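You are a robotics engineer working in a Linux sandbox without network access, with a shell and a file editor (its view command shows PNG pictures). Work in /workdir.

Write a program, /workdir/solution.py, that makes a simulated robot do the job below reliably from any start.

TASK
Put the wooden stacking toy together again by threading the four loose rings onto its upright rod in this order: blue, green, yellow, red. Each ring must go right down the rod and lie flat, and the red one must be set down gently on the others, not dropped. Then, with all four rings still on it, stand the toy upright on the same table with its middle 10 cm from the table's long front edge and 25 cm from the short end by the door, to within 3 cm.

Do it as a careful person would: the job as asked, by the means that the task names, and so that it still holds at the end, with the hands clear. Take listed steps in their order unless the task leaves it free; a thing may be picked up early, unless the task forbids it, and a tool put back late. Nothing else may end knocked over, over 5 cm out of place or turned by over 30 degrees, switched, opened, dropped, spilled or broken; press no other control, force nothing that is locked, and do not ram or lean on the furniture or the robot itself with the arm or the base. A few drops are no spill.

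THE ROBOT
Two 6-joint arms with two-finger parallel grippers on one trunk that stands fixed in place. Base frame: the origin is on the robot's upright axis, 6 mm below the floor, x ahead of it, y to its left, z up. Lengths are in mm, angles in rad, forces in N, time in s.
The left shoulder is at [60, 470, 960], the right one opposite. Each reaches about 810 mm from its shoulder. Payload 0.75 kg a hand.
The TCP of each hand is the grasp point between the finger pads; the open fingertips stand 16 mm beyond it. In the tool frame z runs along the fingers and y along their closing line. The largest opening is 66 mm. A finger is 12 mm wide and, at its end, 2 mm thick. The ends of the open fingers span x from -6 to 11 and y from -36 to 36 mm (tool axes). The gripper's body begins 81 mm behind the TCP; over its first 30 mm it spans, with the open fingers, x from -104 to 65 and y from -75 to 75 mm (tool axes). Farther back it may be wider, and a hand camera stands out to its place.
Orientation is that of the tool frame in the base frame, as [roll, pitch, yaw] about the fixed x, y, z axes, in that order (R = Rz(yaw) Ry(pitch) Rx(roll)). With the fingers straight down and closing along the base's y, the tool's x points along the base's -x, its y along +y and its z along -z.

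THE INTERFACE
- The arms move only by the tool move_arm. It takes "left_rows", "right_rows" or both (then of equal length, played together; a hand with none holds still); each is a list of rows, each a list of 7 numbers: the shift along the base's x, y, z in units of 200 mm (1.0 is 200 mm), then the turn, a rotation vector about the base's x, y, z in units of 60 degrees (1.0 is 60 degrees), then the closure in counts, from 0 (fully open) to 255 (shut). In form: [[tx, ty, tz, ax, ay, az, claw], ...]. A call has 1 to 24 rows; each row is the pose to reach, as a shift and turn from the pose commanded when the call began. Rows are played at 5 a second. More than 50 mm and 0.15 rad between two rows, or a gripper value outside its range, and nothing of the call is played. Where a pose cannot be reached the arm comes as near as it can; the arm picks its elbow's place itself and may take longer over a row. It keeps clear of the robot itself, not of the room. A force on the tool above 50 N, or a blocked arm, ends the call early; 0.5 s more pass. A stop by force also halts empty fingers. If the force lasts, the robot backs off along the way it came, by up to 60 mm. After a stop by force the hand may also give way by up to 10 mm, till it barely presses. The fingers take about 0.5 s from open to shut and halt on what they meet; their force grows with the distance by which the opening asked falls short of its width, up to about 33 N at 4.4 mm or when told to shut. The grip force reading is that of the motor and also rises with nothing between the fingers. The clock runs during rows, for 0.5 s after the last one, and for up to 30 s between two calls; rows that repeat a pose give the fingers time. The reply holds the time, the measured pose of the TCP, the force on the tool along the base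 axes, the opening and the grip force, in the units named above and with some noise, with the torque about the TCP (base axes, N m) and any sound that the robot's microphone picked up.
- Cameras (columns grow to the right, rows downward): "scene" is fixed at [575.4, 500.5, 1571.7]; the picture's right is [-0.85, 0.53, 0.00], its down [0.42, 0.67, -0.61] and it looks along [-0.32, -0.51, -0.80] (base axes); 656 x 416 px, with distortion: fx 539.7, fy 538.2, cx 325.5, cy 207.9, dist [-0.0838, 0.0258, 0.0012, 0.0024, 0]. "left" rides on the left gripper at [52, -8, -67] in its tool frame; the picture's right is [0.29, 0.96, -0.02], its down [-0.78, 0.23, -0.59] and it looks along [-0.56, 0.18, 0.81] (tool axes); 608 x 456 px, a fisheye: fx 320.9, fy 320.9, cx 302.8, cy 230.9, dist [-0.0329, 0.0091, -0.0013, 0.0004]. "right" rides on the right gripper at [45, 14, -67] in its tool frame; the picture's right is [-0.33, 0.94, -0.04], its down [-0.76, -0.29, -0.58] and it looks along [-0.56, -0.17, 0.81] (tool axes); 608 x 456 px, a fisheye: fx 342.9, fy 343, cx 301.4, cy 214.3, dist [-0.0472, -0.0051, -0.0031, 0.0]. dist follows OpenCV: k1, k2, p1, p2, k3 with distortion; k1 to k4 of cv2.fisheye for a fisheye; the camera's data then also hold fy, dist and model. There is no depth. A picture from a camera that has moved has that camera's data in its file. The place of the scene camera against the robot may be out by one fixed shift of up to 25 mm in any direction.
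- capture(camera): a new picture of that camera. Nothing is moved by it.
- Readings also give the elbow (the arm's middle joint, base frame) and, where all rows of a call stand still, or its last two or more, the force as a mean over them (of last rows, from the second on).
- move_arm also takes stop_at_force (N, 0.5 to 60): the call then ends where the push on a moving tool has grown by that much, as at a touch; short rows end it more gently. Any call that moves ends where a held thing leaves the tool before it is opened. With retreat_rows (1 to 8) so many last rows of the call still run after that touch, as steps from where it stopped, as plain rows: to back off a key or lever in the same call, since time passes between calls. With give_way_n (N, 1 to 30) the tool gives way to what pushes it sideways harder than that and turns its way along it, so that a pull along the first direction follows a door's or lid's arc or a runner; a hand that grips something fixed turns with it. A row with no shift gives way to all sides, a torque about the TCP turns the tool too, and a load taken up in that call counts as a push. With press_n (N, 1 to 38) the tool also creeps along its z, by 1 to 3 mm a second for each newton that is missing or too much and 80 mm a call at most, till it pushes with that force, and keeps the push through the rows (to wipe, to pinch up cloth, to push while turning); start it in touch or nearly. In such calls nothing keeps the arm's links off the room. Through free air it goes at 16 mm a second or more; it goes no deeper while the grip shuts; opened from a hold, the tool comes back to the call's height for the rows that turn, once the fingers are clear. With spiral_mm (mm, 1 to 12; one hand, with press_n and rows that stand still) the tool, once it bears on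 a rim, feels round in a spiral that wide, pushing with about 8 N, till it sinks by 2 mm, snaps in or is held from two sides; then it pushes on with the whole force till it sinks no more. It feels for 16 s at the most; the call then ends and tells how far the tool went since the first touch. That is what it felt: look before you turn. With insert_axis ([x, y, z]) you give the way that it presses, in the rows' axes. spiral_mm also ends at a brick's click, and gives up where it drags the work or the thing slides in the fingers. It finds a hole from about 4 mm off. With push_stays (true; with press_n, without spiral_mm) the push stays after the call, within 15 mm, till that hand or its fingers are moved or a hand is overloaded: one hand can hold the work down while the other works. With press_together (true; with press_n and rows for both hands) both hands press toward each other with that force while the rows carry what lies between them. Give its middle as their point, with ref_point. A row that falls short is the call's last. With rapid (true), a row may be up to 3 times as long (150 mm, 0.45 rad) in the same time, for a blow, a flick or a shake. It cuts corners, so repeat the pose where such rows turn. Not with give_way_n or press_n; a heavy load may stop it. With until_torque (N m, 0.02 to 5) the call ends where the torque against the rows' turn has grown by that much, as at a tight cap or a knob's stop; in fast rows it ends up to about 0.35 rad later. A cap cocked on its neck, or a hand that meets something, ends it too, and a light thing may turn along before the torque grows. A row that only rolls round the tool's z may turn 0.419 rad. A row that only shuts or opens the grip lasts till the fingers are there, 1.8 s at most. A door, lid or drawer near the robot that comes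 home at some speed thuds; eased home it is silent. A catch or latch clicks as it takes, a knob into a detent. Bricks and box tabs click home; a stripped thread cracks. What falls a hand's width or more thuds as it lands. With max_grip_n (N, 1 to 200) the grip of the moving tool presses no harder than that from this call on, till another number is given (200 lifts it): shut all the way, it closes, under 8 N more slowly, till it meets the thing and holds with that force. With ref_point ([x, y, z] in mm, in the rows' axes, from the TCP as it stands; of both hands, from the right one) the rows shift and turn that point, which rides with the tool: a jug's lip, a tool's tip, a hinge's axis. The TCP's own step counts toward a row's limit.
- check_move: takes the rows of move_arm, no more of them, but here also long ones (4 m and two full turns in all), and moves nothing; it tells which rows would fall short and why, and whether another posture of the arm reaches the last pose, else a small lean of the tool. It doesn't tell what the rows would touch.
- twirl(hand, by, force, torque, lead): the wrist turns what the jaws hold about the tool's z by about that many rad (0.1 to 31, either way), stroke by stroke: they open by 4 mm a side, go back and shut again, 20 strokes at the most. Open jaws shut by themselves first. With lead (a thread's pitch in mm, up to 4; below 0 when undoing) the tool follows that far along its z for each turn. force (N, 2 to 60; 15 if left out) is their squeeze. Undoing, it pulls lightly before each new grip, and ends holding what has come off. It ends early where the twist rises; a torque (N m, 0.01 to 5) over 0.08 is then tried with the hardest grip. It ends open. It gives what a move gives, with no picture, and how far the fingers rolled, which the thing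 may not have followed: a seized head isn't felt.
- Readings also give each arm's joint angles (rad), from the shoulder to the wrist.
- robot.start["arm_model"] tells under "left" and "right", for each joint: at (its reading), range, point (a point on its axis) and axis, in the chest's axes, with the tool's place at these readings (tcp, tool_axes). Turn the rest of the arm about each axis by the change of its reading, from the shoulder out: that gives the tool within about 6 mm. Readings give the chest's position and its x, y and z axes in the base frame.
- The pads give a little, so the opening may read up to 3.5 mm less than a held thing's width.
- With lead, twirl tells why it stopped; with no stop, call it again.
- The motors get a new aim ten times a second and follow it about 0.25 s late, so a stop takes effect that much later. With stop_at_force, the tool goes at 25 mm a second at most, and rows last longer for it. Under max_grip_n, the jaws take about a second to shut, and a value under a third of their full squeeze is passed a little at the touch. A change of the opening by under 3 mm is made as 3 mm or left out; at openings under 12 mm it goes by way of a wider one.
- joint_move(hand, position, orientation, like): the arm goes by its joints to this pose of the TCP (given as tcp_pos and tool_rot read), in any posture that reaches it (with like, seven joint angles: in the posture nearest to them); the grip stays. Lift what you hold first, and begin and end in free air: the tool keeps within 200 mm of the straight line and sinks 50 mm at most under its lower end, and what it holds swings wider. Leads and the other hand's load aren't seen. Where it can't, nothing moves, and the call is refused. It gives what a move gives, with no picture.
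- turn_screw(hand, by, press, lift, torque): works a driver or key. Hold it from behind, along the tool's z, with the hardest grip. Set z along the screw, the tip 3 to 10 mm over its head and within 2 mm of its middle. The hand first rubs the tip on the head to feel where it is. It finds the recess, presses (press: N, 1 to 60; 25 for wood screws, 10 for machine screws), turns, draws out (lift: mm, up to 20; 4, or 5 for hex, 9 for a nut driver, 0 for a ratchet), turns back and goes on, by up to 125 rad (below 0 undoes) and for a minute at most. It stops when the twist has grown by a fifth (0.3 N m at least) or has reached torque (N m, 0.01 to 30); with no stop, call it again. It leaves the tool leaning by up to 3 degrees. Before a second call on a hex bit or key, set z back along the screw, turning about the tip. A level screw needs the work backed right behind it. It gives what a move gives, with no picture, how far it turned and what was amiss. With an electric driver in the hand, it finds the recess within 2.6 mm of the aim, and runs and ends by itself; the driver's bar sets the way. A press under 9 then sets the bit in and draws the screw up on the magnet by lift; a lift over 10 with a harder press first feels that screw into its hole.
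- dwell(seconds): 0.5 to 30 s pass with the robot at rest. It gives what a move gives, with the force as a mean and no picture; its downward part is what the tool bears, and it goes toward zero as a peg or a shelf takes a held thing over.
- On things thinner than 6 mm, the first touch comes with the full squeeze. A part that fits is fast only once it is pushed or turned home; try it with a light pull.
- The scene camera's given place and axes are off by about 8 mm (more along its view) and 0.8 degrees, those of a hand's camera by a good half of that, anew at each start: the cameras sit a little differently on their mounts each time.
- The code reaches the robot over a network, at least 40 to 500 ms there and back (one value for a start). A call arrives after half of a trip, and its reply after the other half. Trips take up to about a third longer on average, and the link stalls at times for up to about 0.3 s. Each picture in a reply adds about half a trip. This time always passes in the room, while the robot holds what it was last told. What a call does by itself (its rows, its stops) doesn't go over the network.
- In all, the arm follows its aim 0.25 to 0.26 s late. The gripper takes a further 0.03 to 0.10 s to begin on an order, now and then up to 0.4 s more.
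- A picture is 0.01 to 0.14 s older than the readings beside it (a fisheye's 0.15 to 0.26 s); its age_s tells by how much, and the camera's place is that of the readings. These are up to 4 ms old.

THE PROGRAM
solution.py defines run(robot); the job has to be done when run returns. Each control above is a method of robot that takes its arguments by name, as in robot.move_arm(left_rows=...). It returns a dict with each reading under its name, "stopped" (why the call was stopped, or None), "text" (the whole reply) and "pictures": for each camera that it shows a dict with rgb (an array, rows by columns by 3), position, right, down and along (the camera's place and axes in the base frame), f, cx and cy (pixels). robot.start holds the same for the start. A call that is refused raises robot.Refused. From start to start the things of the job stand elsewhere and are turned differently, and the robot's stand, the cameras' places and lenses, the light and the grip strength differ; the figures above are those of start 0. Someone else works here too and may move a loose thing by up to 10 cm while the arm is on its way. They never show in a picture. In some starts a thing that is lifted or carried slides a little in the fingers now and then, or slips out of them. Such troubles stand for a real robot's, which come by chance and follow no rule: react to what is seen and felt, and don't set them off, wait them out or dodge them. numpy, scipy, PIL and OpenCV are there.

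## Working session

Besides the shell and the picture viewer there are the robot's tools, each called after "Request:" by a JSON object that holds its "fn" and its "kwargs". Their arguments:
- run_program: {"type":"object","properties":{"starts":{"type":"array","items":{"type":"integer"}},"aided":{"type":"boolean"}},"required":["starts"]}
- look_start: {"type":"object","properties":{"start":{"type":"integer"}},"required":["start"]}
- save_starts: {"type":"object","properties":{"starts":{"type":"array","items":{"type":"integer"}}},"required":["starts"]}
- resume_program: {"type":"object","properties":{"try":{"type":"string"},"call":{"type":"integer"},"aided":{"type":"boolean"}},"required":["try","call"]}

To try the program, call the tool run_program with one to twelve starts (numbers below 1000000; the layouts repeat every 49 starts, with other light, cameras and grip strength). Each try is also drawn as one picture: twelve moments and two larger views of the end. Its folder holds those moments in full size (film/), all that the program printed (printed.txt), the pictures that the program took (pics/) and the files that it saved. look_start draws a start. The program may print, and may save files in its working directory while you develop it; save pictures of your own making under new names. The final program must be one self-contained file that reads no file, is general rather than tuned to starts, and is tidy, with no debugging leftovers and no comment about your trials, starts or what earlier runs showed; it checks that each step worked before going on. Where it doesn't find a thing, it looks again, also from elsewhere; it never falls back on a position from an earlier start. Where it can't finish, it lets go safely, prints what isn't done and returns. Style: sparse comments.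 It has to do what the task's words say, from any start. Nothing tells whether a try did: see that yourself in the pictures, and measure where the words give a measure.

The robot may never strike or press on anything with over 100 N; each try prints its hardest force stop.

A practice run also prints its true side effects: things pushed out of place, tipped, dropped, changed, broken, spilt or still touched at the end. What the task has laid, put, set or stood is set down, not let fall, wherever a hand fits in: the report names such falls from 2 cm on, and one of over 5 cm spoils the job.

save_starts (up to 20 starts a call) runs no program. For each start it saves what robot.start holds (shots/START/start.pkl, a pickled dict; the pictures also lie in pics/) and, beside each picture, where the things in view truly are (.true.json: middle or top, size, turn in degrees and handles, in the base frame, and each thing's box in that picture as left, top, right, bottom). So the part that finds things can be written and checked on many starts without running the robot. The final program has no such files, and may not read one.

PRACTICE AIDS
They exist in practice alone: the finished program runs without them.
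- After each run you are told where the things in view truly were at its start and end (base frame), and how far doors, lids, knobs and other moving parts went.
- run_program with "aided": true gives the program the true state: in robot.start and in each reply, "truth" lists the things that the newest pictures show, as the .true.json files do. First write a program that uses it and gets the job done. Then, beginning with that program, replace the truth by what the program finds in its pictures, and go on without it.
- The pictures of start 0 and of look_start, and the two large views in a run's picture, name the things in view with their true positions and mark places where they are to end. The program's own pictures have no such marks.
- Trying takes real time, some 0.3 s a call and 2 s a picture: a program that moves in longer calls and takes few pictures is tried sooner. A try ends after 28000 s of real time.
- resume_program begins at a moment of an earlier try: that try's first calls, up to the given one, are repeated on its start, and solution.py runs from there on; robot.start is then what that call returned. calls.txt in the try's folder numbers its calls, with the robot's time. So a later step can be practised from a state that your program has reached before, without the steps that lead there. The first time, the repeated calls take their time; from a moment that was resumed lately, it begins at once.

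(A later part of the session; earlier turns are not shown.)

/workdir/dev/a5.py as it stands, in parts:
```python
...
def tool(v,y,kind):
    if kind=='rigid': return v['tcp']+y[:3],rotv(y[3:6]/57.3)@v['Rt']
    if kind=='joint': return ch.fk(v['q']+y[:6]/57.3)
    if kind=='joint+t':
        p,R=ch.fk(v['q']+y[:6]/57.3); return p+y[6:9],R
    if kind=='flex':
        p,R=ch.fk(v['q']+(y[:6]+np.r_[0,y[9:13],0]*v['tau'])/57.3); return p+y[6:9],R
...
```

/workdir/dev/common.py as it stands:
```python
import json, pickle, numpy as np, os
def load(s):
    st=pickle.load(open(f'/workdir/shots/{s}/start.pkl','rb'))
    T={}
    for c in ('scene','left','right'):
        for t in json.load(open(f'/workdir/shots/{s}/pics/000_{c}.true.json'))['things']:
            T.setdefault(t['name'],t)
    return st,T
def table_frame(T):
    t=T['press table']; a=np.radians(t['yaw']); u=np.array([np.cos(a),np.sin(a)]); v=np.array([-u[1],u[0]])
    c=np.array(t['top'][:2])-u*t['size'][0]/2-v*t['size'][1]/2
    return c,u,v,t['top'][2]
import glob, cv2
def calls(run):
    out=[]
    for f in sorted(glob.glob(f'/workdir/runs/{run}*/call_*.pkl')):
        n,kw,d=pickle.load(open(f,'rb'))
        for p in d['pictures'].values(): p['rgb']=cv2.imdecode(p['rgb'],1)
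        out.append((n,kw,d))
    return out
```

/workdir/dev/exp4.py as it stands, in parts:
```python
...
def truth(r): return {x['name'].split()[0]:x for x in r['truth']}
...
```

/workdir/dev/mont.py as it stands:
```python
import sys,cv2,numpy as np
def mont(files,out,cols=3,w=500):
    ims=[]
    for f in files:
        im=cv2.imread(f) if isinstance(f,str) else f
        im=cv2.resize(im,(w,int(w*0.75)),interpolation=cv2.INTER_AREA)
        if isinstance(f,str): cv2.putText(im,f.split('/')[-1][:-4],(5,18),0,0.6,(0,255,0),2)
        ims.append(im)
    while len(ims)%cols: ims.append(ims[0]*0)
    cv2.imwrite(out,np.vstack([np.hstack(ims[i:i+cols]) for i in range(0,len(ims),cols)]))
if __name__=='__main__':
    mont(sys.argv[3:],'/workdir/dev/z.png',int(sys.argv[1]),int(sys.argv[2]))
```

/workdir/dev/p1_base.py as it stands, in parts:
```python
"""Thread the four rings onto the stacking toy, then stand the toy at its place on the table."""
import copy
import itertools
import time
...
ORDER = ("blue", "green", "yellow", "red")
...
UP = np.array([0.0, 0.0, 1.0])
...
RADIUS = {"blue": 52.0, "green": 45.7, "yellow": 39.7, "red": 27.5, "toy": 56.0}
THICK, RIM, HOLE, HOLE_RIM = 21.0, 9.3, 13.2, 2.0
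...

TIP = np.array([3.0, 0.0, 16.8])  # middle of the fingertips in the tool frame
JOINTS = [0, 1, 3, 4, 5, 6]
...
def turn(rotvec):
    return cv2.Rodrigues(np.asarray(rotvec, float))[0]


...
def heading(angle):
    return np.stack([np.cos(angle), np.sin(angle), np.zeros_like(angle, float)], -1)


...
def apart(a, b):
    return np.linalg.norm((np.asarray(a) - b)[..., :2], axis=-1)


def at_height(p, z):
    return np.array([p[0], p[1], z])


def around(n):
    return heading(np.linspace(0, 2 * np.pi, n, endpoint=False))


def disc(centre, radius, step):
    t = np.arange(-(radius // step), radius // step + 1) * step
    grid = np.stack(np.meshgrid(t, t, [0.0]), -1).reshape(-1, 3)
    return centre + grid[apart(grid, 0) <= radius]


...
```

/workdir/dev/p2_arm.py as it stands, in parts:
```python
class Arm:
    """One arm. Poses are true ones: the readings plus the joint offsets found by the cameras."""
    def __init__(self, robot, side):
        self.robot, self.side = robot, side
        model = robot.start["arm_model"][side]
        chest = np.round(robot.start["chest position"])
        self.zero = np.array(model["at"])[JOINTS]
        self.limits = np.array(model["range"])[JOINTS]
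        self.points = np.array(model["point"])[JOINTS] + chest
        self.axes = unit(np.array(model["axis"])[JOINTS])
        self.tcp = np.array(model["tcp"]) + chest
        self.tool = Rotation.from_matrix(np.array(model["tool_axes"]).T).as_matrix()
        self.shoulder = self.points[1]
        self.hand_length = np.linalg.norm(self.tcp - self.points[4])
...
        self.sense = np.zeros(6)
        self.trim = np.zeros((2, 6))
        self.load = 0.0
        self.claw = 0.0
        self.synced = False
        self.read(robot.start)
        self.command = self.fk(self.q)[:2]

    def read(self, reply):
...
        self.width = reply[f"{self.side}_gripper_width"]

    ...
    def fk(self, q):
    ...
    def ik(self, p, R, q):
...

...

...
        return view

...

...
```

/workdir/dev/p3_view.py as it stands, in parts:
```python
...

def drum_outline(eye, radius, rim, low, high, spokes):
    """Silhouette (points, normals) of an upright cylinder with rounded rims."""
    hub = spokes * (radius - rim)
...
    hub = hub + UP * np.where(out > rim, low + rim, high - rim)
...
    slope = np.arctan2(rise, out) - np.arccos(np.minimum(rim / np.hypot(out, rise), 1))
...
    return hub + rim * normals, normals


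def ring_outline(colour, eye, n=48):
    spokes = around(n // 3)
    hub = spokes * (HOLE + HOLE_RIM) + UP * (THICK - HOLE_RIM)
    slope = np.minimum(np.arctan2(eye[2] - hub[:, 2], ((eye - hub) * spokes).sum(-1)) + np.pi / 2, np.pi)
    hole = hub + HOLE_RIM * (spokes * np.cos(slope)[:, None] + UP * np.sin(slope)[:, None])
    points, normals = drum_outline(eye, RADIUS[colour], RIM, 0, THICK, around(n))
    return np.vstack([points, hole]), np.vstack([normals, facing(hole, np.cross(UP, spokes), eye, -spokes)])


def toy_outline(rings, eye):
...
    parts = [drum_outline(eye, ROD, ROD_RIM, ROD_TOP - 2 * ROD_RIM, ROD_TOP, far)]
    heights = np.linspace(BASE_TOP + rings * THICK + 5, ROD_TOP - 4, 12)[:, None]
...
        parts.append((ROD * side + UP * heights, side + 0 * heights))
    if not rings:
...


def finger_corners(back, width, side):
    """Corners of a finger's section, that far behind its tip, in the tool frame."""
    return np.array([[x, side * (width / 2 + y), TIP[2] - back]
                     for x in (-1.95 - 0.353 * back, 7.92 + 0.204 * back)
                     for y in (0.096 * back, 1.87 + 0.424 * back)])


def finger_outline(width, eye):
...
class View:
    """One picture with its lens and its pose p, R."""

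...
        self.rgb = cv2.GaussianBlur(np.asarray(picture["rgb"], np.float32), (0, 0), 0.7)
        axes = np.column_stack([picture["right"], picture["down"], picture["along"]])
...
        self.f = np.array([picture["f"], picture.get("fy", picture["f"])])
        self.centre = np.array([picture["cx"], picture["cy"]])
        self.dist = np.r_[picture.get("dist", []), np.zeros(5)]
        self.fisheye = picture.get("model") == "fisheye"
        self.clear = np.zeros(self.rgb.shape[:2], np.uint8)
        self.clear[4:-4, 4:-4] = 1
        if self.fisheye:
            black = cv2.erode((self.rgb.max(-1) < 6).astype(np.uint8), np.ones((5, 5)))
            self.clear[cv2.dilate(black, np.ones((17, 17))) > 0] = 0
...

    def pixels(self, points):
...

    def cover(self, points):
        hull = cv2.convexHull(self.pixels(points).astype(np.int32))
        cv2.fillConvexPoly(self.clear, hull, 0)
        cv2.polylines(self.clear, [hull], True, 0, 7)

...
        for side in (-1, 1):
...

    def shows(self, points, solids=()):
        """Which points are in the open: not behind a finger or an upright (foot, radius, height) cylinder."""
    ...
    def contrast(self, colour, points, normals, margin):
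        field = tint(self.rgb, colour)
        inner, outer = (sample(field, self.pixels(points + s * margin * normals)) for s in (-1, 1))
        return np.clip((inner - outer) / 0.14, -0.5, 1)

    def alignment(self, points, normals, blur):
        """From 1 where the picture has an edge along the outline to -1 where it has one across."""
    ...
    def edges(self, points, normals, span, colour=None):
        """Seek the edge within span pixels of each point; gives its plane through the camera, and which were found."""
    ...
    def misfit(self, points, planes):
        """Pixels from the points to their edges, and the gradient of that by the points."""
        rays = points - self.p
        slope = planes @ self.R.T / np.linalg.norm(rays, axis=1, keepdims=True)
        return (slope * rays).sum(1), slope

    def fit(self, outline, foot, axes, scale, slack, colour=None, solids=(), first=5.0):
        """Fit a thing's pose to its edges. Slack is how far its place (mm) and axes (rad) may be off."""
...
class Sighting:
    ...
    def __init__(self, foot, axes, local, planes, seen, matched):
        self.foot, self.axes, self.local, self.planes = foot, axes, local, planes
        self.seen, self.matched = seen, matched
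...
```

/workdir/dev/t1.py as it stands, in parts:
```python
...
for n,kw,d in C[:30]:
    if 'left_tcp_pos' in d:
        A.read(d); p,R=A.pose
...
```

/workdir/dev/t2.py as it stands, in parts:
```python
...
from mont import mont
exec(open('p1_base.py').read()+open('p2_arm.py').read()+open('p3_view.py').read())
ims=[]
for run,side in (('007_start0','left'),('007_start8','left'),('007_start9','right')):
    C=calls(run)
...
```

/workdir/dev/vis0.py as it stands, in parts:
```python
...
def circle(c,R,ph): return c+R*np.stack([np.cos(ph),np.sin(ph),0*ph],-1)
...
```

View /workdir/dev/z.png

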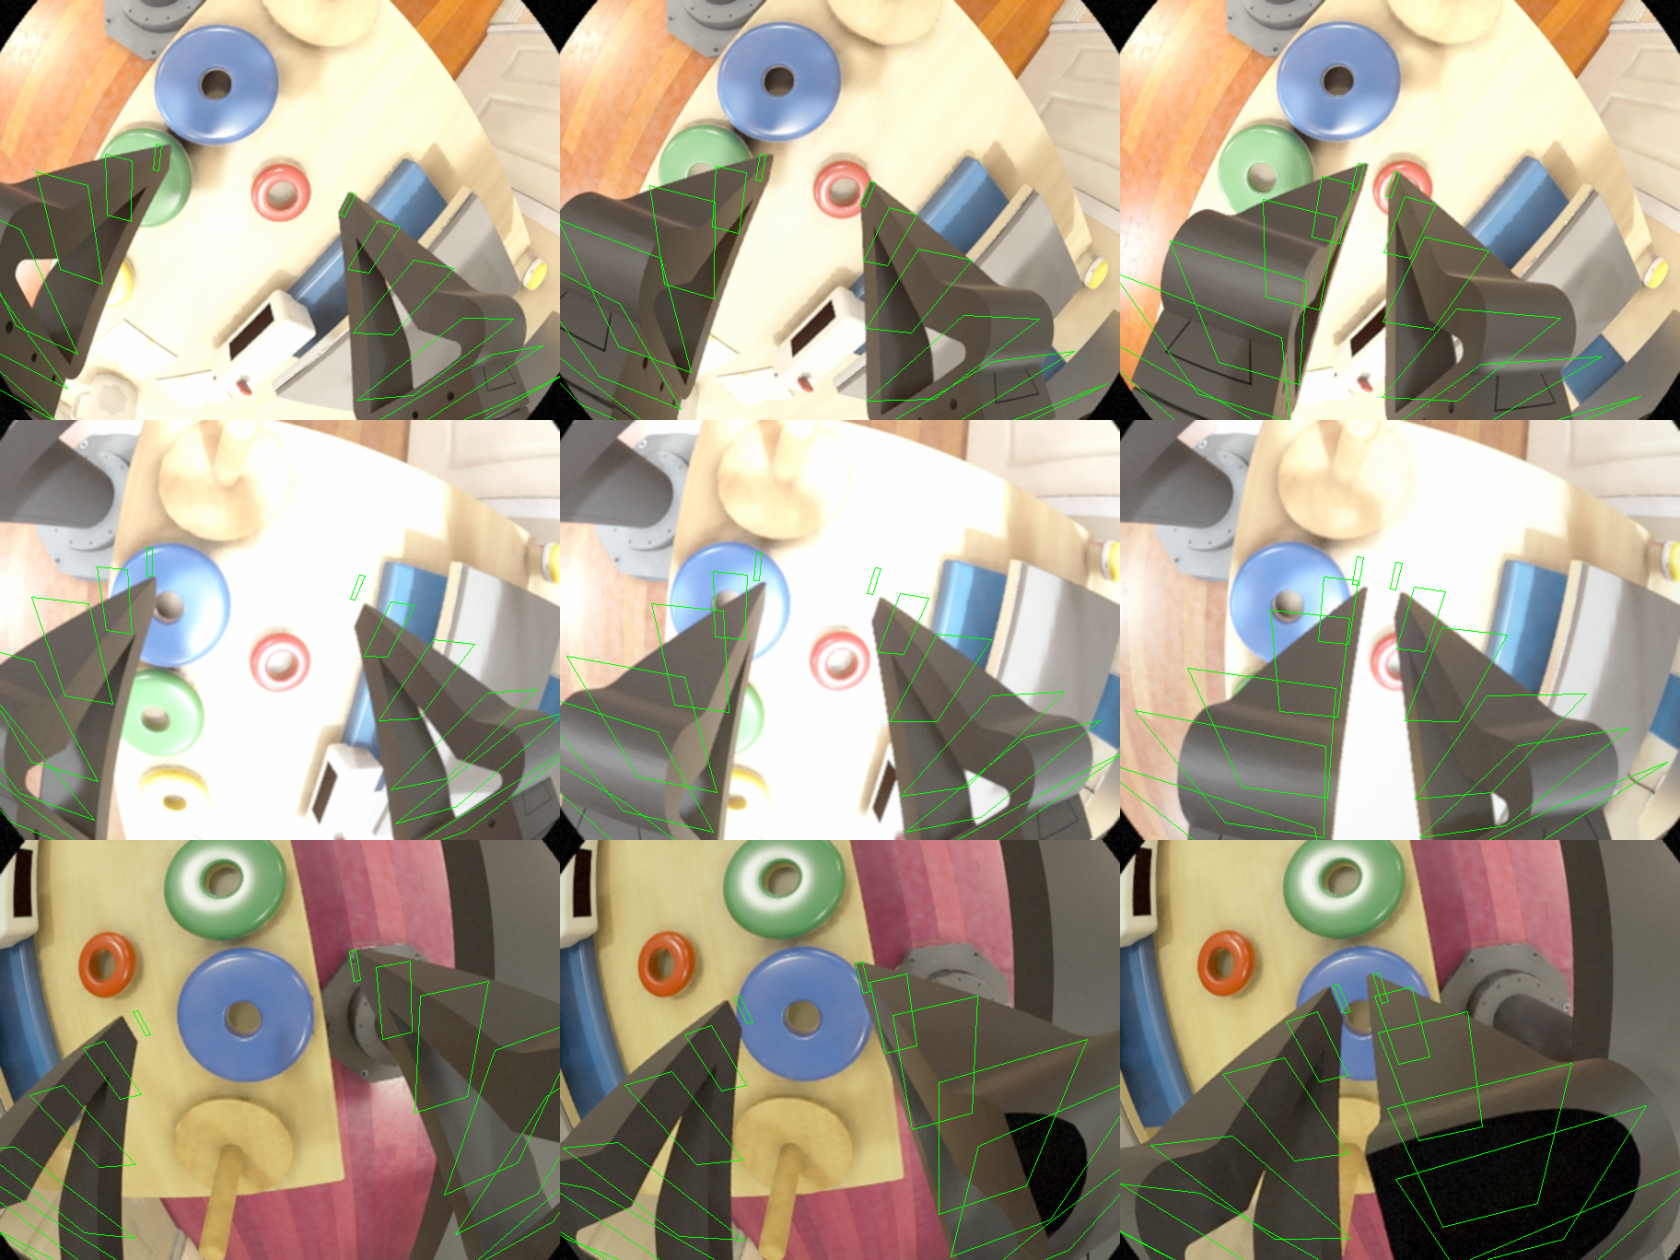

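```bash
cd /workdir/dev && ls -la p*.py && python3 - <<'E'
import re
s=open('p2_arm.py').read()
s=s.replace('''        self.offsets = np.zeros(6)
''','''        camera = View(robot.start["pictures"][side])
        self.camera_at = (camera.p - self.tcp) @ self.tool
        self.camera_axes = self.tool.T @ camera.R
        self.calibrated = False
        self.errors = np.zeros(9)  # joint offsets, then the camera's turn about the fingertips
        self.offsets = self.errors[:6]
''')
s=s.replace('''        self.q = np.array(reply[f"{self.side}_joint angles"])[JOINTS]
''','''        R = Rotation.from_euler("xyz", reply[f"{self.side}_tool_rot"]).as_matrix()
        self.q = self.ik(reply[f"{self.side}_tcp_pos"], R, np.array(reply[f"{self.side}_joint angles"])[JOINTS])
''')
s=s.rstrip('\n')+'''

    def mount(self):
        R = turn(self.errors[6:])
        return TIP + R @ (self.camera_at - TIP), R @ self.camera_axes

    def capture(self):
        view = View(self.robot.capture(camera=self.side)["pictures"][self.side])
        R = view.R @ self.told_mount[1].T
        view.arm, view.width = self, self.width
        view.q = self.q = self.ik(view.p - R @ self.told_mount[0], R, self.q)
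        self.place(view)
        return view

    def place(self, view):
        """Set a picture's pose; gives its derivative by the arm's errors."""
        p, R, points, axes = self.fk(view.q + self.offsets)
        at, camera = self.mount()
        view.tool = p, R
        view.p, view.R = p + R @ at, R @ camera
        points, axes = np.vstack([points, [p + R @ TIP] * 3]), np.vstack([axes, R.T])
        return np.vstack([np.cross(axes, view.p - points).T, axes.T])

    def find_fingers(self, views):
        """Correct the camera's place on the hand by where it sees the fingers."""
        still = copy.copy(views[0])
        still.rgb = np.mean([view.rgb for view in views], 0)
        still.p, still.R = self.mount()
        points, normals = finger_outline(still.width, still.p)
        across = np.arange(-12, 12.1, 1.0)
        shifts = np.stack(np.meshgrid(across, across, 2 * across), -1).reshape(-1, 3) @ still.R.T
        score = still.contrast("finger", shifts[:, None] + points, normals, 1.0).mean(1)
        fingers = still.fit(lambda eye: finger_outline(still.width, eye), shifts[score.argmax()], np.eye(3), 1.0,
                            [5, 5, 5, 1e-4, 1e-4, 1e-4], "finger", first=1.5)
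        self.calibrated = fingers.matched > 0.7
        if self.calibrated:
            self.camera_at = self.camera_at - fingers.foot
        return fingers


'''
s=s.replace('''        self.camera_at = (camera.p - self.tcp) @ self.tool
        self.camera_axes = self.tool.T @ camera.R
''','''        self.told_mount = (camera.p - self.tcp) @ self.tool, self.tool.T @ camera.R
        self.camera_at, self.camera_axes = self.told_mount
''')
open('p2_arm.py','w').write(s)
s=open('p1_base.py').read().replace('import itertools','import copy\nimport itertools')
open('p1_base.py','w').write(s)
s=open('p3_view.py').read()
s=s.replace('''    def __init__(self, name, picture):
        self.name = name
''','''    def __init__(self, picture):
''').replace('''        self.told = np.array(picture["position"], float), Rotation.from_matrix(axes).as_matrix()
        self.p, self.R = self.told
''','''        self.p, self.R = np.array(picture["position"], float), Rotation.from_matrix(axes).as_matrix()
''').replace('''        self.marks = []
        self.nudge = np.zeros(7)  # small pose error of this picture alone, and its edge bias
''','''        self.arm = self.q = self.width = self.tool = None
        self.marks = {}  # thing: its sighting
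''')
s=s.replace('''    def cover(self, points):
        hull = cv2.convexHull(self.pixels(points).astype(np.int32))
        cv2.fillConvexPoly(self.clear, hull, 0)
        cv2.polylines(self.clear, [hull], True, 0, 7)
''','''    def cover(self, points):
        hull = cv2.convexHull(self.pixels(points).astype(np.int32))
        cv2.fillConvexPoly(self.clear, hull, 0)
        cv2.polylines(self.clear, [hull], True, 0, 7)

    def cover_fingers(self):
        p, R = self.tool
        for side in (-1, 1):
            tip, waist, knuckle, root = (finger_corners(back, self.width, side) for back in (0, 40, 50, 80))
            bulge = [0, 11 * side, 0]
            for part in ([tip, waist], [waist, knuckle + bulge, root, root + bulge]):
                self.cover(p + np.vstack(part) @ R.T)
''')
open('p3_view.py','w').write(s)
E
cat > p4_world.py <<'E'
class Thing:
    """A ring or the toy, for as long as it rests in one place, level mm above the table."""

    def __init__(self, name, at, level=0.0):
        self.name, self.xy, self.level = name, np.array(at[:2], float), level


class World:
    """Where everything is. All pictures of the hand cameras are fitted together with the arms' errors."""

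    ARM_SPREAD = np.radians([1.5, 1.5, 1.5, 3.0, 2.0, 2.0, 0.4, 0.4, 0.4])
    USUAL_SHAPE, SHAPE_SPREAD = np.array([745.0, 1.02, 1.02]), np.array([40.0, 0.04, 0.04])
    VIEW_SPREAD = np.array([0.3, 0.3, 0.3, 0.002, 0.002, 0.002, 0.4])  # place, turn, edge bias in pixels

    def __init__(self, arms):
        self.arms = arms
        self.shape = self.USUAL_SHAPE.copy()  # table height, the toy's width scale and height scale
        self.things = {}
        self.stacked = 0
        self.views = []

    @property
    def table(self):
        return self.shape[0]

    @property
    def scale(self):
        return self.shape[[1, 1, 2]]

    def height(self, level):
        return self.table + level * self.shape[2]

    def radius(self, name):
        return RADIUS[name] * self.shape[1]

    def foot(self, thing):
        return at_height(thing.xy, self.height(thing.level))

    def level(self, name):
        return BASE_TOP + THICK * ORDER.index(name) if name in ORDER[:self.stacked] else 0.0

    def solids(self, but=None):
        """Everything known as upright cylinders: foot, radius, height."""
        found = []
        for name, thing in self.things.items():
            if name != but:
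                found.append((self.foot(thing), self.radius(name), (BASE_TOP if name == "toy" else THICK) * self.shape[2]))
                if name == "toy":
                    found.append((self.foot(thing), ROD * self.shape[1], ROD_TOP * self.shape[2]))
        return found

    def adjust(self, rounds):
        """Least squares over all sightings; gives the covariance and each thing's columns in it."""
        things = list(dict.fromkeys(thing for view in self.views for thing in view.marks))
        columns = {thing: [21 + 2 * i, 22 + 2 * i] for i, thing in enumerate(things)}
        spread = np.r_[self.ARM_SPREAD, self.ARM_SPREAD, self.SHAPE_SPREAD, np.full(2 * len(things), 300.0)]
        for _ in range(rounds):
            H = np.diag(spread ** -2.0)
            g = np.zeros(len(H))
            g[:21] = H[:21, :21] @ np.r_[self.arms[0].errors, self.arms[1].errors, self.shape - self.USUAL_SHAPE]
            for view in self.views:
                used = np.r_[9 * self.arms.index(view.arm) + np.arange(9), 18:21, np.ravel([columns[t] for t in view.marks])]
                block = self.equations(view)
                H[np.ix_(used, used)] += block[:-1, :-1]
                g[used] += block[:-1, -1]
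            step = np.linalg.solve(H, g)
            self.arms[0].errors -= step[:9]
            self.arms[1].errors -= step[9:18]
            self.shape -= step[18:21]
            for thing in things:
                thing.xy -= step[columns[thing]]
        for view in self.views:
            view.arm.place(view)
        return np.linalg.inv(H), columns

    def equations(self, view):
        """One picture's normal equations, with its own small errors eliminated."""
        by_arm, rows = view.arm.place(view), []
        for i, (thing, mark) in enumerate(view.marks.items()):
            points = self.foot(thing) + mark.local * self.scale
            error, slope = view.misfit(points, mark.planes)
            by_camera = -np.hstack([slope, np.cross(points - view.p, slope)])
            by_shape = [slope[:, 2], (slope * mark.local)[:, :2].sum(1), slope[:, 2] * (mark.local[:, 2] + thing.level)]
            by_things = np.kron(np.eye(len(view.marks))[i], slope[:, :2])
            noise = 0.7 + 0.4 * np.linalg.norm(slope, axis=1, keepdims=True)
            rows.append(np.column_stack([by_camera, np.ones(len(error)), by_camera @ by_arm, *by_shape, by_things, error]) / noise)
        N = np.vstack(rows).T @ np.vstack(rows)
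        return N[7:, 7:] - N[7:, :7] @ np.linalg.solve(N[:7, :7] + np.diag(self.VIEW_SPREAD ** -2.0), N[:7, 7:])

    def record(self, view, sightings):
        """Enter a picture's sightings. One that disagrees with the last counts, if clear, as a thing moved."""
        view.marks = {Thing(name, mark.foot, self.level(name)): mark for name, mark in sightings.items()}
        if not view.marks:
            return []
        self.views.append(view)
        covariance, columns = self.adjust(2)
        known = [new for new in view.marks if new.name in self.things and self.things[new.name] in columns]

        def merit(group):
            D = np.zeros((2 * len(group), len(covariance)))
            for i, new in enumerate(group):
                D[[2 * i, 2 * i + 1], columns[new]] = 1
                D[[2 * i, 2 * i + 1], columns[self.things[new.name]]] = -1
            gap = np.ravel([new.xy - self.things[new.name].xy for new in group])
            return 14 * len(group) - gap @ np.linalg.solve(D @ covariance @ D.T + 0.1 * np.eye(len(gap)), gap)

        unmoved = max((group for n in range(len(known) + 1) for group in itertools.combinations(known, n)), key=merit)
        view.marks = {self.things[new.name] if new in unmoved else new: mark
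                      for new, mark in view.marks.items() if new in unmoved or mark.clear}
        self.things.update({thing.name: thing for thing in view.marks})
        if not view.marks:
            self.views.pop()
        self.adjust(2)
        return [thing.name for thing in view.marks]

    def sight_ring(self, view, colour, near, reach, doubt=2.0):
        """Seek a ring within reach of a place; doubt is how far its height may be off."""
        foot = at_height(near, self.height(self.level(colour)))
        solids = self.solids(but=colour)
        points, normals = ring_outline(colour, view.p - foot, 24)
        grid = disc(foot, reach, 3.0)
        points = grid[:, None] + points * self.scale
        seen = view.shows(points)
        score = (view.contrast(colour, points, normals, 4.0) * seen).sum(1) / (seen.sum(1) + 8)
        if score.max() < 0.2:
            return None
        mark = view.fit(lambda eye: ring_outline(colour, eye), grid[score.argmax()], np.eye(3), self.scale,
                        [10 + doubt, 10 + doubt, doubt, 0.001 * doubt, 0.001 * doubt, 0.001], colour, solids)
        mark.score = score.max()
        return mark if mark.usable else None

    def sight_toy(self, view, near, first):
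        foot = at_height(near, self.table)
        solids = self.solids(but="toy") if not self.stacked else ()
        mark = view.fit(lambda eye: toy_outline(self.stacked, eye), foot, np.eye(3), self.scale,
                        [first, first, 1, 0.003, 0.003, 0.001], None, solids, first)
        return mark if mark.usable else None

    def seek_toy(self, views, near, reach):
        """Where in these pictures the bare toy's outline fits best, and how well."""
        for step, blur in ((4.0, 2.0), (1.0, 0.8)):
            grid = disc(at_height(near, self.table), reach, step)
            total = count = 0
            for view in views:
                points, normals = toy_outline(self.stacked, view.p - grid)
                points = grid[:, None] + points * self.scale
                seen = view.shows(points)
                total = total + (view.alignment(points, normals, blur) * seen).sum(1)
                count = count + seen.sum(1) + 10
            score = total / count
            for foot, radius, _ in self.solids(but="toy") if not self.stacked else ():
                score[apart(grid, foot) < radius + 30] = -1
            if step > 1: self.dbg = grid, score
            near, reach = grid[score.argmax()], 2 * step
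        return near, score.max()


E
python3 - <<'E'
s=open('/workdir/dev/p3_view.py').read()
a=s.index('def drum_outline'); b=s.index('def ring_outline')
s=s[:a]+'''def drum_outline(eye, radius, rim, low, high, spokes):
    """Silhouette (points, normals) of an upright cylinder with rounded rims."""
    hub = spokes * (radius - rim)
    out = ((eye - hub) * spokes).sum(-1, keepdims=True)
    hub = hub + UP * np.where(out > rim, low + rim, high - rim)
    rise = (eye - hub)[..., 2:]
    slope = np.arctan2(rise, out) - np.arccos(np.minimum(rim / np.hypot(out, rise), 1))
    normals = spokes * np.cos(slope) + UP * np.sin(slope)
    return hub + rim * normals, normals


'''+s[b:]
a=s.index('def toy_outline'); b=s.index('def finger_corners')
s=s[:a]+'''def toy_outline(rings, eye):
    """Silhouette of the free part of the rod and, while it is bare, of the base; eye may be many places."""
    eye = eye[..., None, :]
    toward = np.arctan2(eye[..., 1], eye[..., 0])
    half = np.arccos(np.minimum(ROD / (apart(eye, 0) + 1e-6), 1))
    far = heading(toward + np.pi + (np.pi - half - 0.2) * np.linspace(-1, 1, 12))
    parts = [drum_outline(eye, ROD, ROD_RIM, ROD_TOP - 2 * ROD_RIM, ROD_TOP, far)]
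    heights = np.linspace(BASE_TOP + rings * THICK + 5, ROD_TOP - 4, 12)[:, None]
    for side in (heading(toward - half), heading(toward + half)):
        parts.append((ROD * side + UP * heights, side + 0 * heights))
    if not rings:
        parts.append(drum_outline(eye, RADIUS["toy"], BASE_RIM, BASE_LOW, BASE_TOP, around(36)))
    return [np.concatenate(part, -2) for part in zip(*parts)]


'''+s[b:]
s=s.replace('''        self.seen, self.matched = seen, matched
''','''        self.seen, self.matched = seen, matched
        self.usable = seen > 0.25 and matched > 0.55
        self.clear = seen > 0.45 and matched > 0.7
''')
open('/workdir/dev/p3_view.py','w').write(s)
s=open('/workdir/dev/p1_base.py').read()
s=s.replace("BASE_TOP, ROD, ROD_TOP, ROD_RIM = 12.5, 8.7, 131.0, 2.5","BASE_LOW, BASE_TOP, BASE_RIM = 4.0, 12.5, 2.0\nROD, ROD_TOP, ROD_RIM = 8.7, 131.0, 2.5")
open('/workdir/dev/p1_base.py','w').write(s)
E
cat > lib.py <<'E'
from common import *
from mont import mont
import sys
exec(''.join(open('/workdir/dev/'+f).read() for f in ('p1_base.py','p3_view.py','p2_arm.py','p4_world.py')))
np.set_printoptions(precision=2,suppress=True,linewidth=220)
class Replay:
    def __init__(s,C): s.C=C; s.start=C[0][2]; s.i=0
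    def capture(s,camera): return s.C[s.i][2]
def views_of(run):
    C=calls(run); rb=Replay(C); arms=[Arm(rb,'left'),Arm(rb,'right')]; V=[]
    for i,(n,kw,d) in enumerate(C):
        if 'left_tcp_pos' in d:
            for a in arms: a.read(d)
        elif n=='capture' and kw['camera']!='scene':
            rb.i=i; v=arms[kw['camera']=='right'].capture(); v.i=i; v.truth={t['name']:t for t in d.get('truth',[])}; V.append(v)
    return C,arms,V
def draw(W,v,extra=()):
    im=cv2.resize(v.rgb[...,::-1].astype(np.uint8),None,fx=2,fy=2,interpolation=cv2.INTER_CUBIC).copy()
    cs,_=cv2.findContours(v.clear.copy(),cv2.RETR_LIST,cv2.CHAIN_APPROX_SIMPLE); cv2.drawContours(im,[c*2 for c in cs],-1,(255,0,255),1)
    for t,m in v.marks.items():
        for u in v.pixels(W.foot(t)+m.local*W.scale): cv2.circle(im,tuple(np.round(u*2+.5).astype(int).tolist()),2,(0,0,0) if t.name!='toy' else (255,0,0),-1)
    for P in extra:
        for u in v.pixels(P): cv2.circle(im,tuple(np.round(u*2+.5).astype(int).tolist()),2,(0,0,255),-1)
    cv2.putText(im,str(getattr(v,'i','')),(8,40),0,1.3,(0,255,0),3)
    return im
E
cat > t3.py <<'E'
from lib import *
run=sys.argv[1]
C,arms,V=views_of(run); T={t['name']:t for t in C[0][2]['truth']}
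A=V[0].arm; t0=time.time(); f=A.find_fingers(V[0:10:2]); print('fingers',f.foot,f.seen,f.matched,time.time()-t0)
W=World(arms)
for k,v in enumerate(V[:28:2]+V[1:28:2]):
    t0=time.time(); A.place(v); v.cover_fingers(); S={}
    for c in ORDER:
        near=W.things[c].xy if c in W.things else np.array(T[c+' ring']['centre'])+20
        m=W.sight_ring(v,c,near,120,30 if k<1 else 10 if k<4 else 2)
        if m: S[c]=m
    x=''
    if k>=5:
        near,sc=W.seek_toy([v],T['stacking rings']['centre'],130); g,s=W.dbg; x=f'toy {sc:.2f} ({s.max():.2f}/{s[apart(g,near)>25].max():.2f}) {near[:2]-T["stacking rings"]["centre"][:2]}'
        m=W.sight_toy(v,near,3)
        if m: S['toy']=m
    old=dict(W.things); got=W.record(v,S)
    print(v.i,' '.join(f"{c[0]}{'*' if c in got and old.get(c) is not W.things[c] else '' if c in got else '!'}{m.seen:.2f}/{m.matched:.2f}" for c,m in S.items()),W.shape*[1,100,100],x,f'{time.time()-t0:.1f}')
print(np.degrees(A.errors)); print({c:t.xy-T['stacking rings' if c=='toy' else c+' ring']['centre'][:2] for c,t in W.things.items()},T['stacking rings']['foot_top_z'])
mont([draw(W,v) for v in V[10:28:2]],'z.png',3,620)
E
python3 t3.py 007_start0
```

```text
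-rw-r--r-- 1 agent agent  1911 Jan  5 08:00 p1_base.py
-rw-r--r-- 1 agent agent  2815 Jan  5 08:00 p2_arm.py
-rw-r--r-- 1 agent agent 10321 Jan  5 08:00 p3_view.py
fingers [-3.09  1.51  6.94] 1.0 1.0 0.14975309371948242
4 b*1.00/0.92 g*1.00/0.95 y*1.00/0.73 r*0.94/0.87 [747.56  97.26 102.7 ]  0.1
9 b0.78/0.98 g0.72/0.98 y1.00/0.67 r1.00/0.91 [740.77  98.68 101.36]  0.1
14 b0.86/1.00 g0.81/0.88 y1.00/0.81 r1.00/0.91 [734.84  99.79 100.96]  0.1
19 b1.00/0.95 g1.00/0.88 y0.73/0.70 r0.89/0.86 [734.8   99.74 100.99]  0.1
24 b0.86/0.98 g0.72/0.87 y1.00/0.78 r1.00/0.95 [734.94  99.58 100.57]  0.1
29 b0.91/0.97 g0.97/0.92 y1.00/0.72 r1.00/0.88 t*0.90/0.77 [737.37  99.32  99.34] toy 0.74 (0.68/0.26) [6. 4.] 0.2
34 b1.00/1.00 g1.00/0.89 y1.00/0.72 r0.31/0.90 [738.09  99.24  99.21] toy 0.56 (0.51/0.32) [5. 7.] 0.2
39 b1.00/0.97 g0.41/0.96 r1.00/0.91 t0.88/0.63 [737.15  99.34  98.87] toy 0.61 (0.60/0.36) [6. 5.] 0.2
44 b1.00/0.98 g0.88/0.95 y0.92/0.76 r1.00/0.89 t1.00/0.56 [735.34  99.32  98.77] toy 0.54 (0.51/0.48) [4. 6.] 0.2
49 b1.00/0.94 g1.00/0.86 r0.86/0.91 t0.85/0.64 [735.01  99.32  98.59] toy 0.59 (0.57/0.34) [7. 5.] 0.2
54 b1.00/0.97 g0.73/0.89 r1.00/0.95 t!0.28/0.80 [734.83  99.37  98.62] toy 0.56 (0.55/0.31) [4. 8.] 0.2
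59 b1.00/0.95 g1.00/0.94 r0.80/0.90 t0.94/0.59 [734.88  99.37  98.68] toy 0.62 (0.55/0.32) [6. 6.] 0.2
64 b1.00/0.84 g0.81/0.88 r1.00/0.88 t1.00/0.62 [735.27  99.29  98.53] toy 0.59 (0.57/0.44) [9. 3.] 0.2
69 b0.89/0.98 g0.27/1.00 y0.30/0.95 r1.00/0.92 t!0.35/0.76 [735.32  99.28  98.53] toy 0.54 (0.53/0.37) [3. 7.] 0.2
7 b1.00/0.89 g1.00/0.92 y1.00/0.72 r0.88/0.88 t!0.35/0.72 [735.28  99.25  98.51] toy 0.51 (0.49/0.36) [4. 8.] 0.2
12 b0.86/0.93 g0.50/1.00 y0.73/0.72 r1.00/0.91 t0.93/0.57 [735.41  99.23  98.5 ] toy 0.55 (0.55/0.43) [8. 4.] 0.2
17 b0.89/0.98 g0.75/0.96 y1.00/0.84 r1.00/0.91 [735.41  99.22  98.46] toy 0.48 (0.44/0.35) [5. 8.] 0.2
22 b1.00/0.94 g0.67/0.84 r1.00/0.92 [735.45  99.17  98.39] toy 0.64 (0.65/0.28) [8. 4.] 0.2
27 b0.91/0.84 g0.75/0.96 y1.00/0.75 r1.00/0.91 t!0.42/0.77 [735.54  99.19  98.44] toy 0.55 (0.54/0.30) [5. 8.] 0.2
32 b1.00/0.97 g0.95/0.90 y1.00/0.72 r1.00/0.89 t!0.49/0.57 [735.73  99.13  98.39] toy 0.61 (0.56/0.29) [6. 6.] 0.2
37 b0.88/1.00 g0.78/0.96 y0.52/0.79 r0.66/0.88 t0.81/0.72 [735.2   99.03  98.06] toy 0.59 (0.53/0.31) [6. 5.] 0.2
42 b1.00/1.00 g0.67/0.91 y0.33/0.86 r1.00/0.89 t1.00/0.67 [735.11  98.97  97.97] toy 0.67 (0.60/0.49) [6. 6.] 0.2
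47 b0.98/0.86 g0.72/0.91 y0.42/0.70 r1.00/0.92 t1.00/0.64 [734.97  98.98  97.99] toy 0.62 (0.55/0.50) [6. 6.] 0.2
52 b0.98/0.92 g1.00/0.89 y0.75/0.69 r1.00/0.88 t0.78/0.64 [735.25  98.95  97.94] toy 0.60 (0.55/0.30) [7. 5.] 0.2
57 b1.00/0.97 g0.77/0.96 r1.00/0.95 t!0.39/0.57 [735.17  98.97  97.95] toy 0.53 (0.51/0.26) [2. 6.] 0.3
62 b0.72/0.91 g0.94/0.92 y0.50/0.84 r0.55/1.00 [734.75  99.05  98.08] toy 0.54 (0.47/0.22) [6. 7.] 0.2
67 b1.00/0.88 g0.88/0.93 y0.36/0.87 r1.00/0.92 [734.52  99.11  98.13] toy 0.55 (0.52/0.34) [5. 6.] 0.3
72 b1.00/0.89 g0.50/0.88 r1.00/0.94 [734.55  99.1   98.13] toy 0.54 (0.51/0.36) [4. 6.] 0.3
[-0.03  0.8  -0.31 -2.64 -0.48  0.89  0.3  -0.65 -0.02]
{'blue': array([7.  , 6.76]), 'green': array([7.23, 7.92]), 'yellow': array([ 7.24, 10.96]), 'red': array([5.72, 8.55]), 'toy': array([6.36, 5.67])} [737.0, 868.0]
```

View /workdir/dev/z.png

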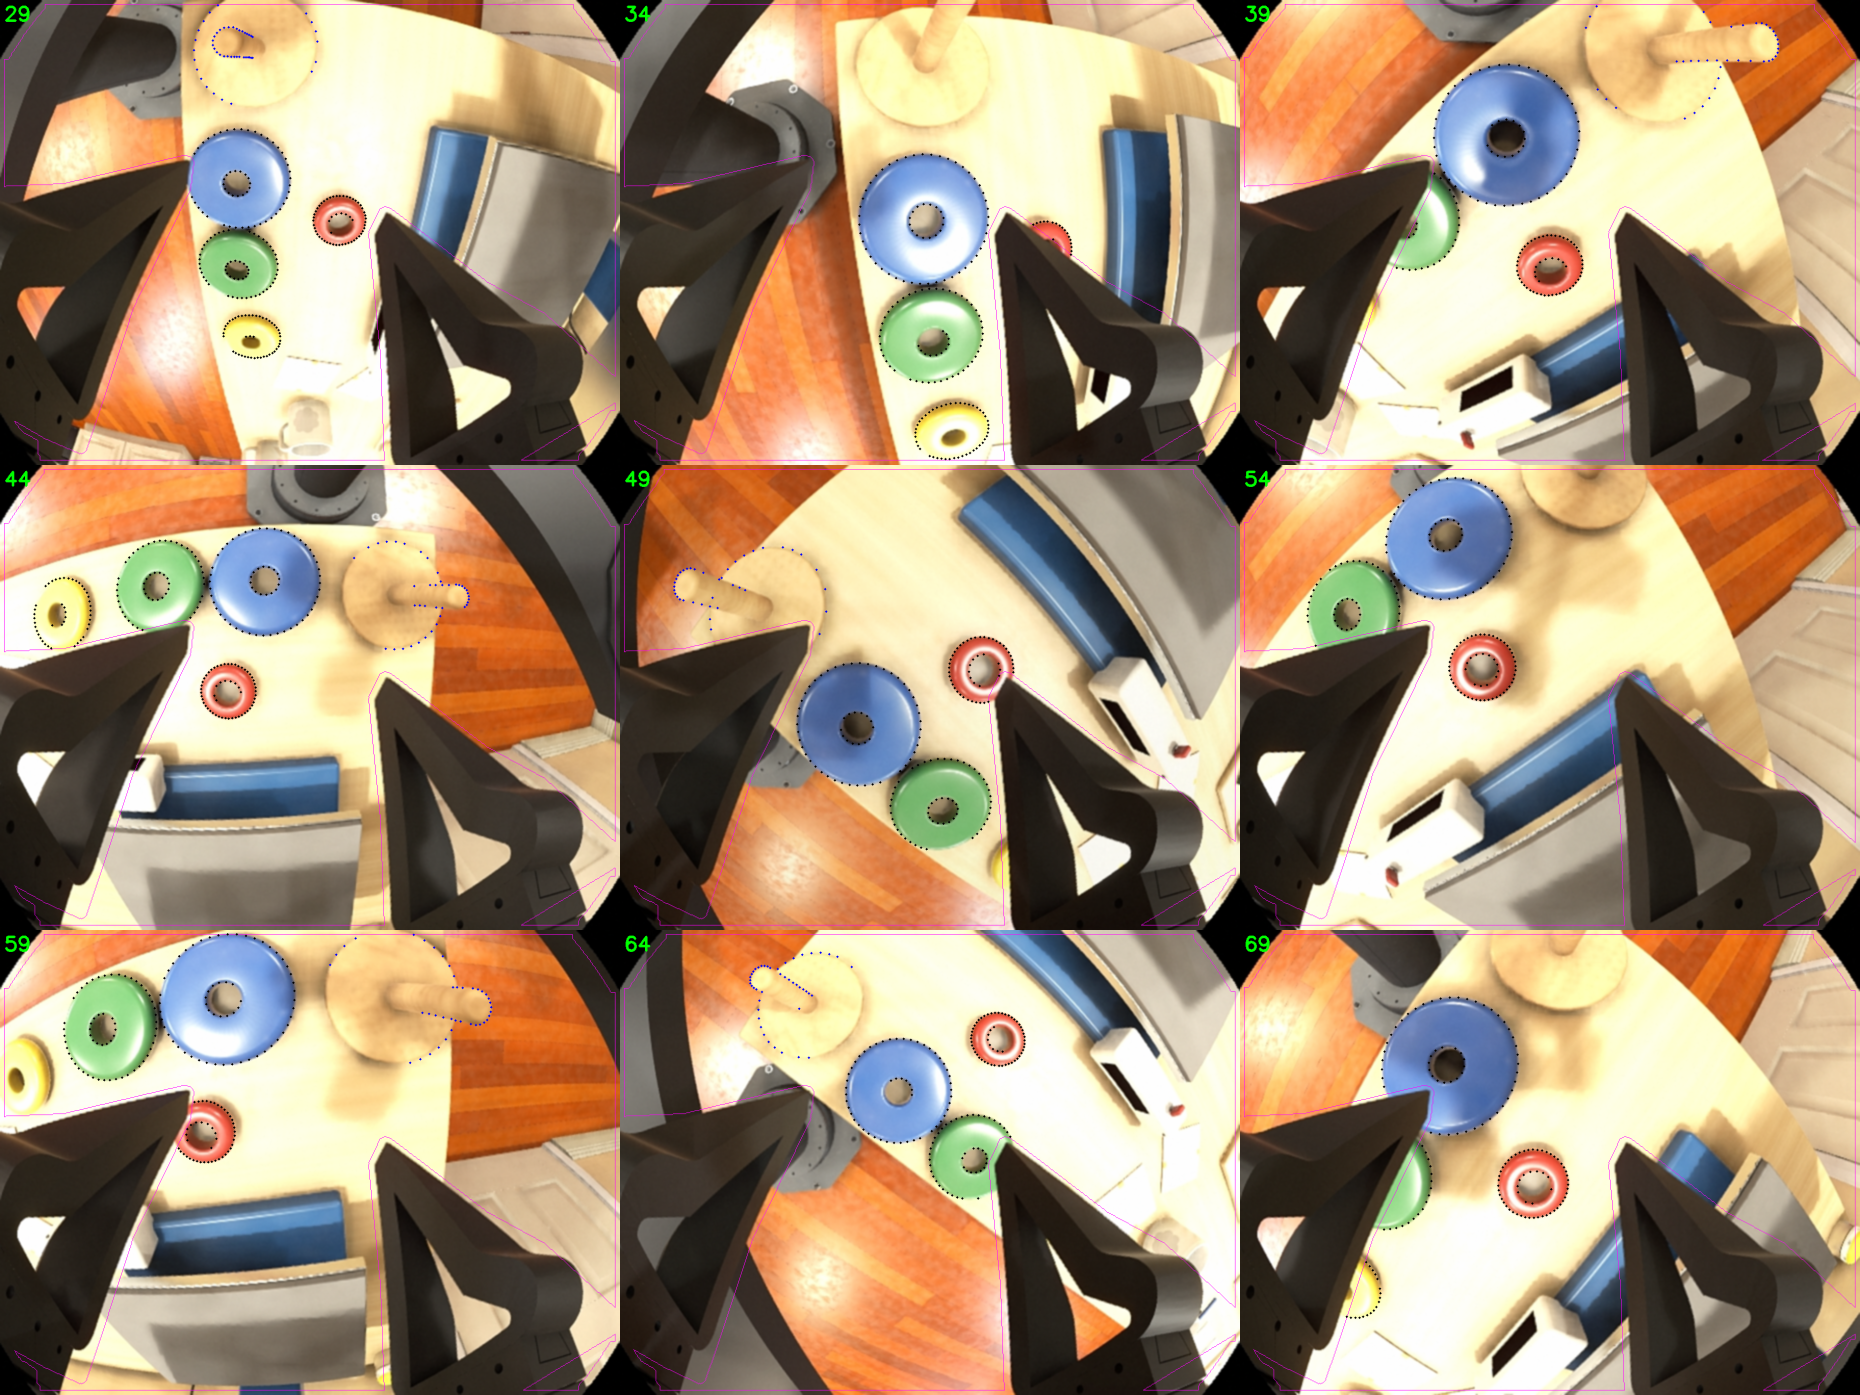

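```bash
cd /workdir/dev && cat > t4.py <<'E'
import lib
from lib import *
from scipy.optimize import least_squares
ims=[]
for run in ('007_start0','007_start8','007_start9'):
    C,arms,V=views_of(run); T={t['name']:t for t in C[0][2]['truth']}
    A=V[0].arm; f=A.find_fingers(V[0:10:2]); print('fingers',f.foot,f.seen,f.matched)
    W=World(arms)
    for k,v in enumerate(V[:28:2]+V[1:28:2]):
        A.place(v); v.cover_fingers(); S={}
        for c in ORDER:
            near=W.things[c].xy if c in W.things else np.array(T[c+' ring']['centre'])+20
            m=W.sight_ring(v,c,near,120,30 if k<1 else 10 if k<4 else 2)
            if m: S[c]=m
        W.record(v,S)
    print(run,W.shape*[1,100,100],T['stacking rings']['foot_top_z'],T['stacking rings']['size'],np.degrees(A.errors),'instances',len({t for v in W.views for t in v.marks}))
    last=[v.truth['stacking rings']['centre'] for v in V[:28] if 'stacking rings' in v.truth][-1]
    U=[v for v in V[:28] if 'stacking rings' in v.truth and apart(v.truth['stacking rings']['centre'],np.array(last))<2]
    near,sc=W.seek_toy(U,last,40); print(len(U),near,sc)
    x=np.r_[near[:2],9.2,131,2.5,56,12.5,4,2]
    def model(x,v):
        lib.ROD,lib.ROD_TOP,lib.ROD_RIM,lib.RADIUS['toy'],lib.BASE_TOP,lib.BASE_LOW,lib.BASE_RIM=x[2:]
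        foot=at_height(x,W.table); P,N=toy_outline(0,(v.p-foot)/W.shape[1]); return foot+P*W.shape[1],N
    x0=x.copy()
    for span in (5,3,2,2):
        obs=[]
        for v in U:
            P,N=model(x,v); pl,fd=v.edges(P,N,span); obs.append((pl,fd&v.shows(P)))
        r=least_squares(lambda x:np.concatenate([v.misfit(model(x,v)[0],pl)[0][ok] for v,(pl,ok) in zip(U,obs)]+[(x-x0)*0.2]),x,loss='cauchy',f_scale=0.7); x=r.x
    print('ROD,TOP,RIM,R,BTOP,BLOW,BRIM',x[2:],np.median(np.abs(r.fun)))
    n=0
    for v in U[::2]:
        P,N=model(x,v)
        if v.shows(P).mean()>0.8 and n<4:
            n+=1; im=draw(W,v,[P]); c=(v.pixels(at_height(x,W.table+60))*2).astype(int); im=cv2.copyMakeBorder(im,300,300,300,300,0); ims.append(im[c[1]+120:c[1]+480,c[0]+60:c[0]+540])
mont(ims,'z.png',4,480)
E
python3 t4.py
```

```text
fingers [-3.09  1.51  6.94] 1.0 1.0
007_start0 [735.48  99.4   99.86] [737.0, 868.0] [112.0, 112.0, 131.0] [-0.1   0.6  -0.29 -2.62 -0.47  1.01  0.33 -0.59 -0.05] instances 4
28 [318.   222.   735.48] 0.5543770634499571
ROD,TOP,RIM,R,BTOP,BLOW,BRIM [  9.79 138.64  19.04  54.89  11.06   8.39  -0.6 ] 0.46021385348960675
fingers [-6.86  2.14 -5.61] 1.0 1.0
007_start8 [716.67 100.41  89.81] [714.0, 845.0] [112.0, 112.0, 131.0] [-4.14  0.02 -0.69  4.   -0.69 -0.69  0.23 -0.09  0.  ] instances 50
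28 [304.   227.   716.67] 0.3215893945094816
ROD,TOP,RIM,R,BTOP,BLOW,BRIM [  9.18 136.45  10.95  53.8   19.46   3.7    4.32] 0.7358930064123328
fingers [ 4.06 -0.39 -8.31] 1.0 1.0
007_start9 [763.19 106.18 107.28] [765.0, 905.0] [119.0, 119.0, 139.0] [ 0.09  0.37 -0.07  0.41 -0.03  1.59 -0.05 -0.27  0.11] instances 4
24 [390.   -67.   763.19] 0.4738111359435217
ROD,TOP,RIM,R,BTOP,BLOW,BRIM [  9.68 131.87   8.64  55.62  12.68   6.35   4.85] 0.5110343802832205
```

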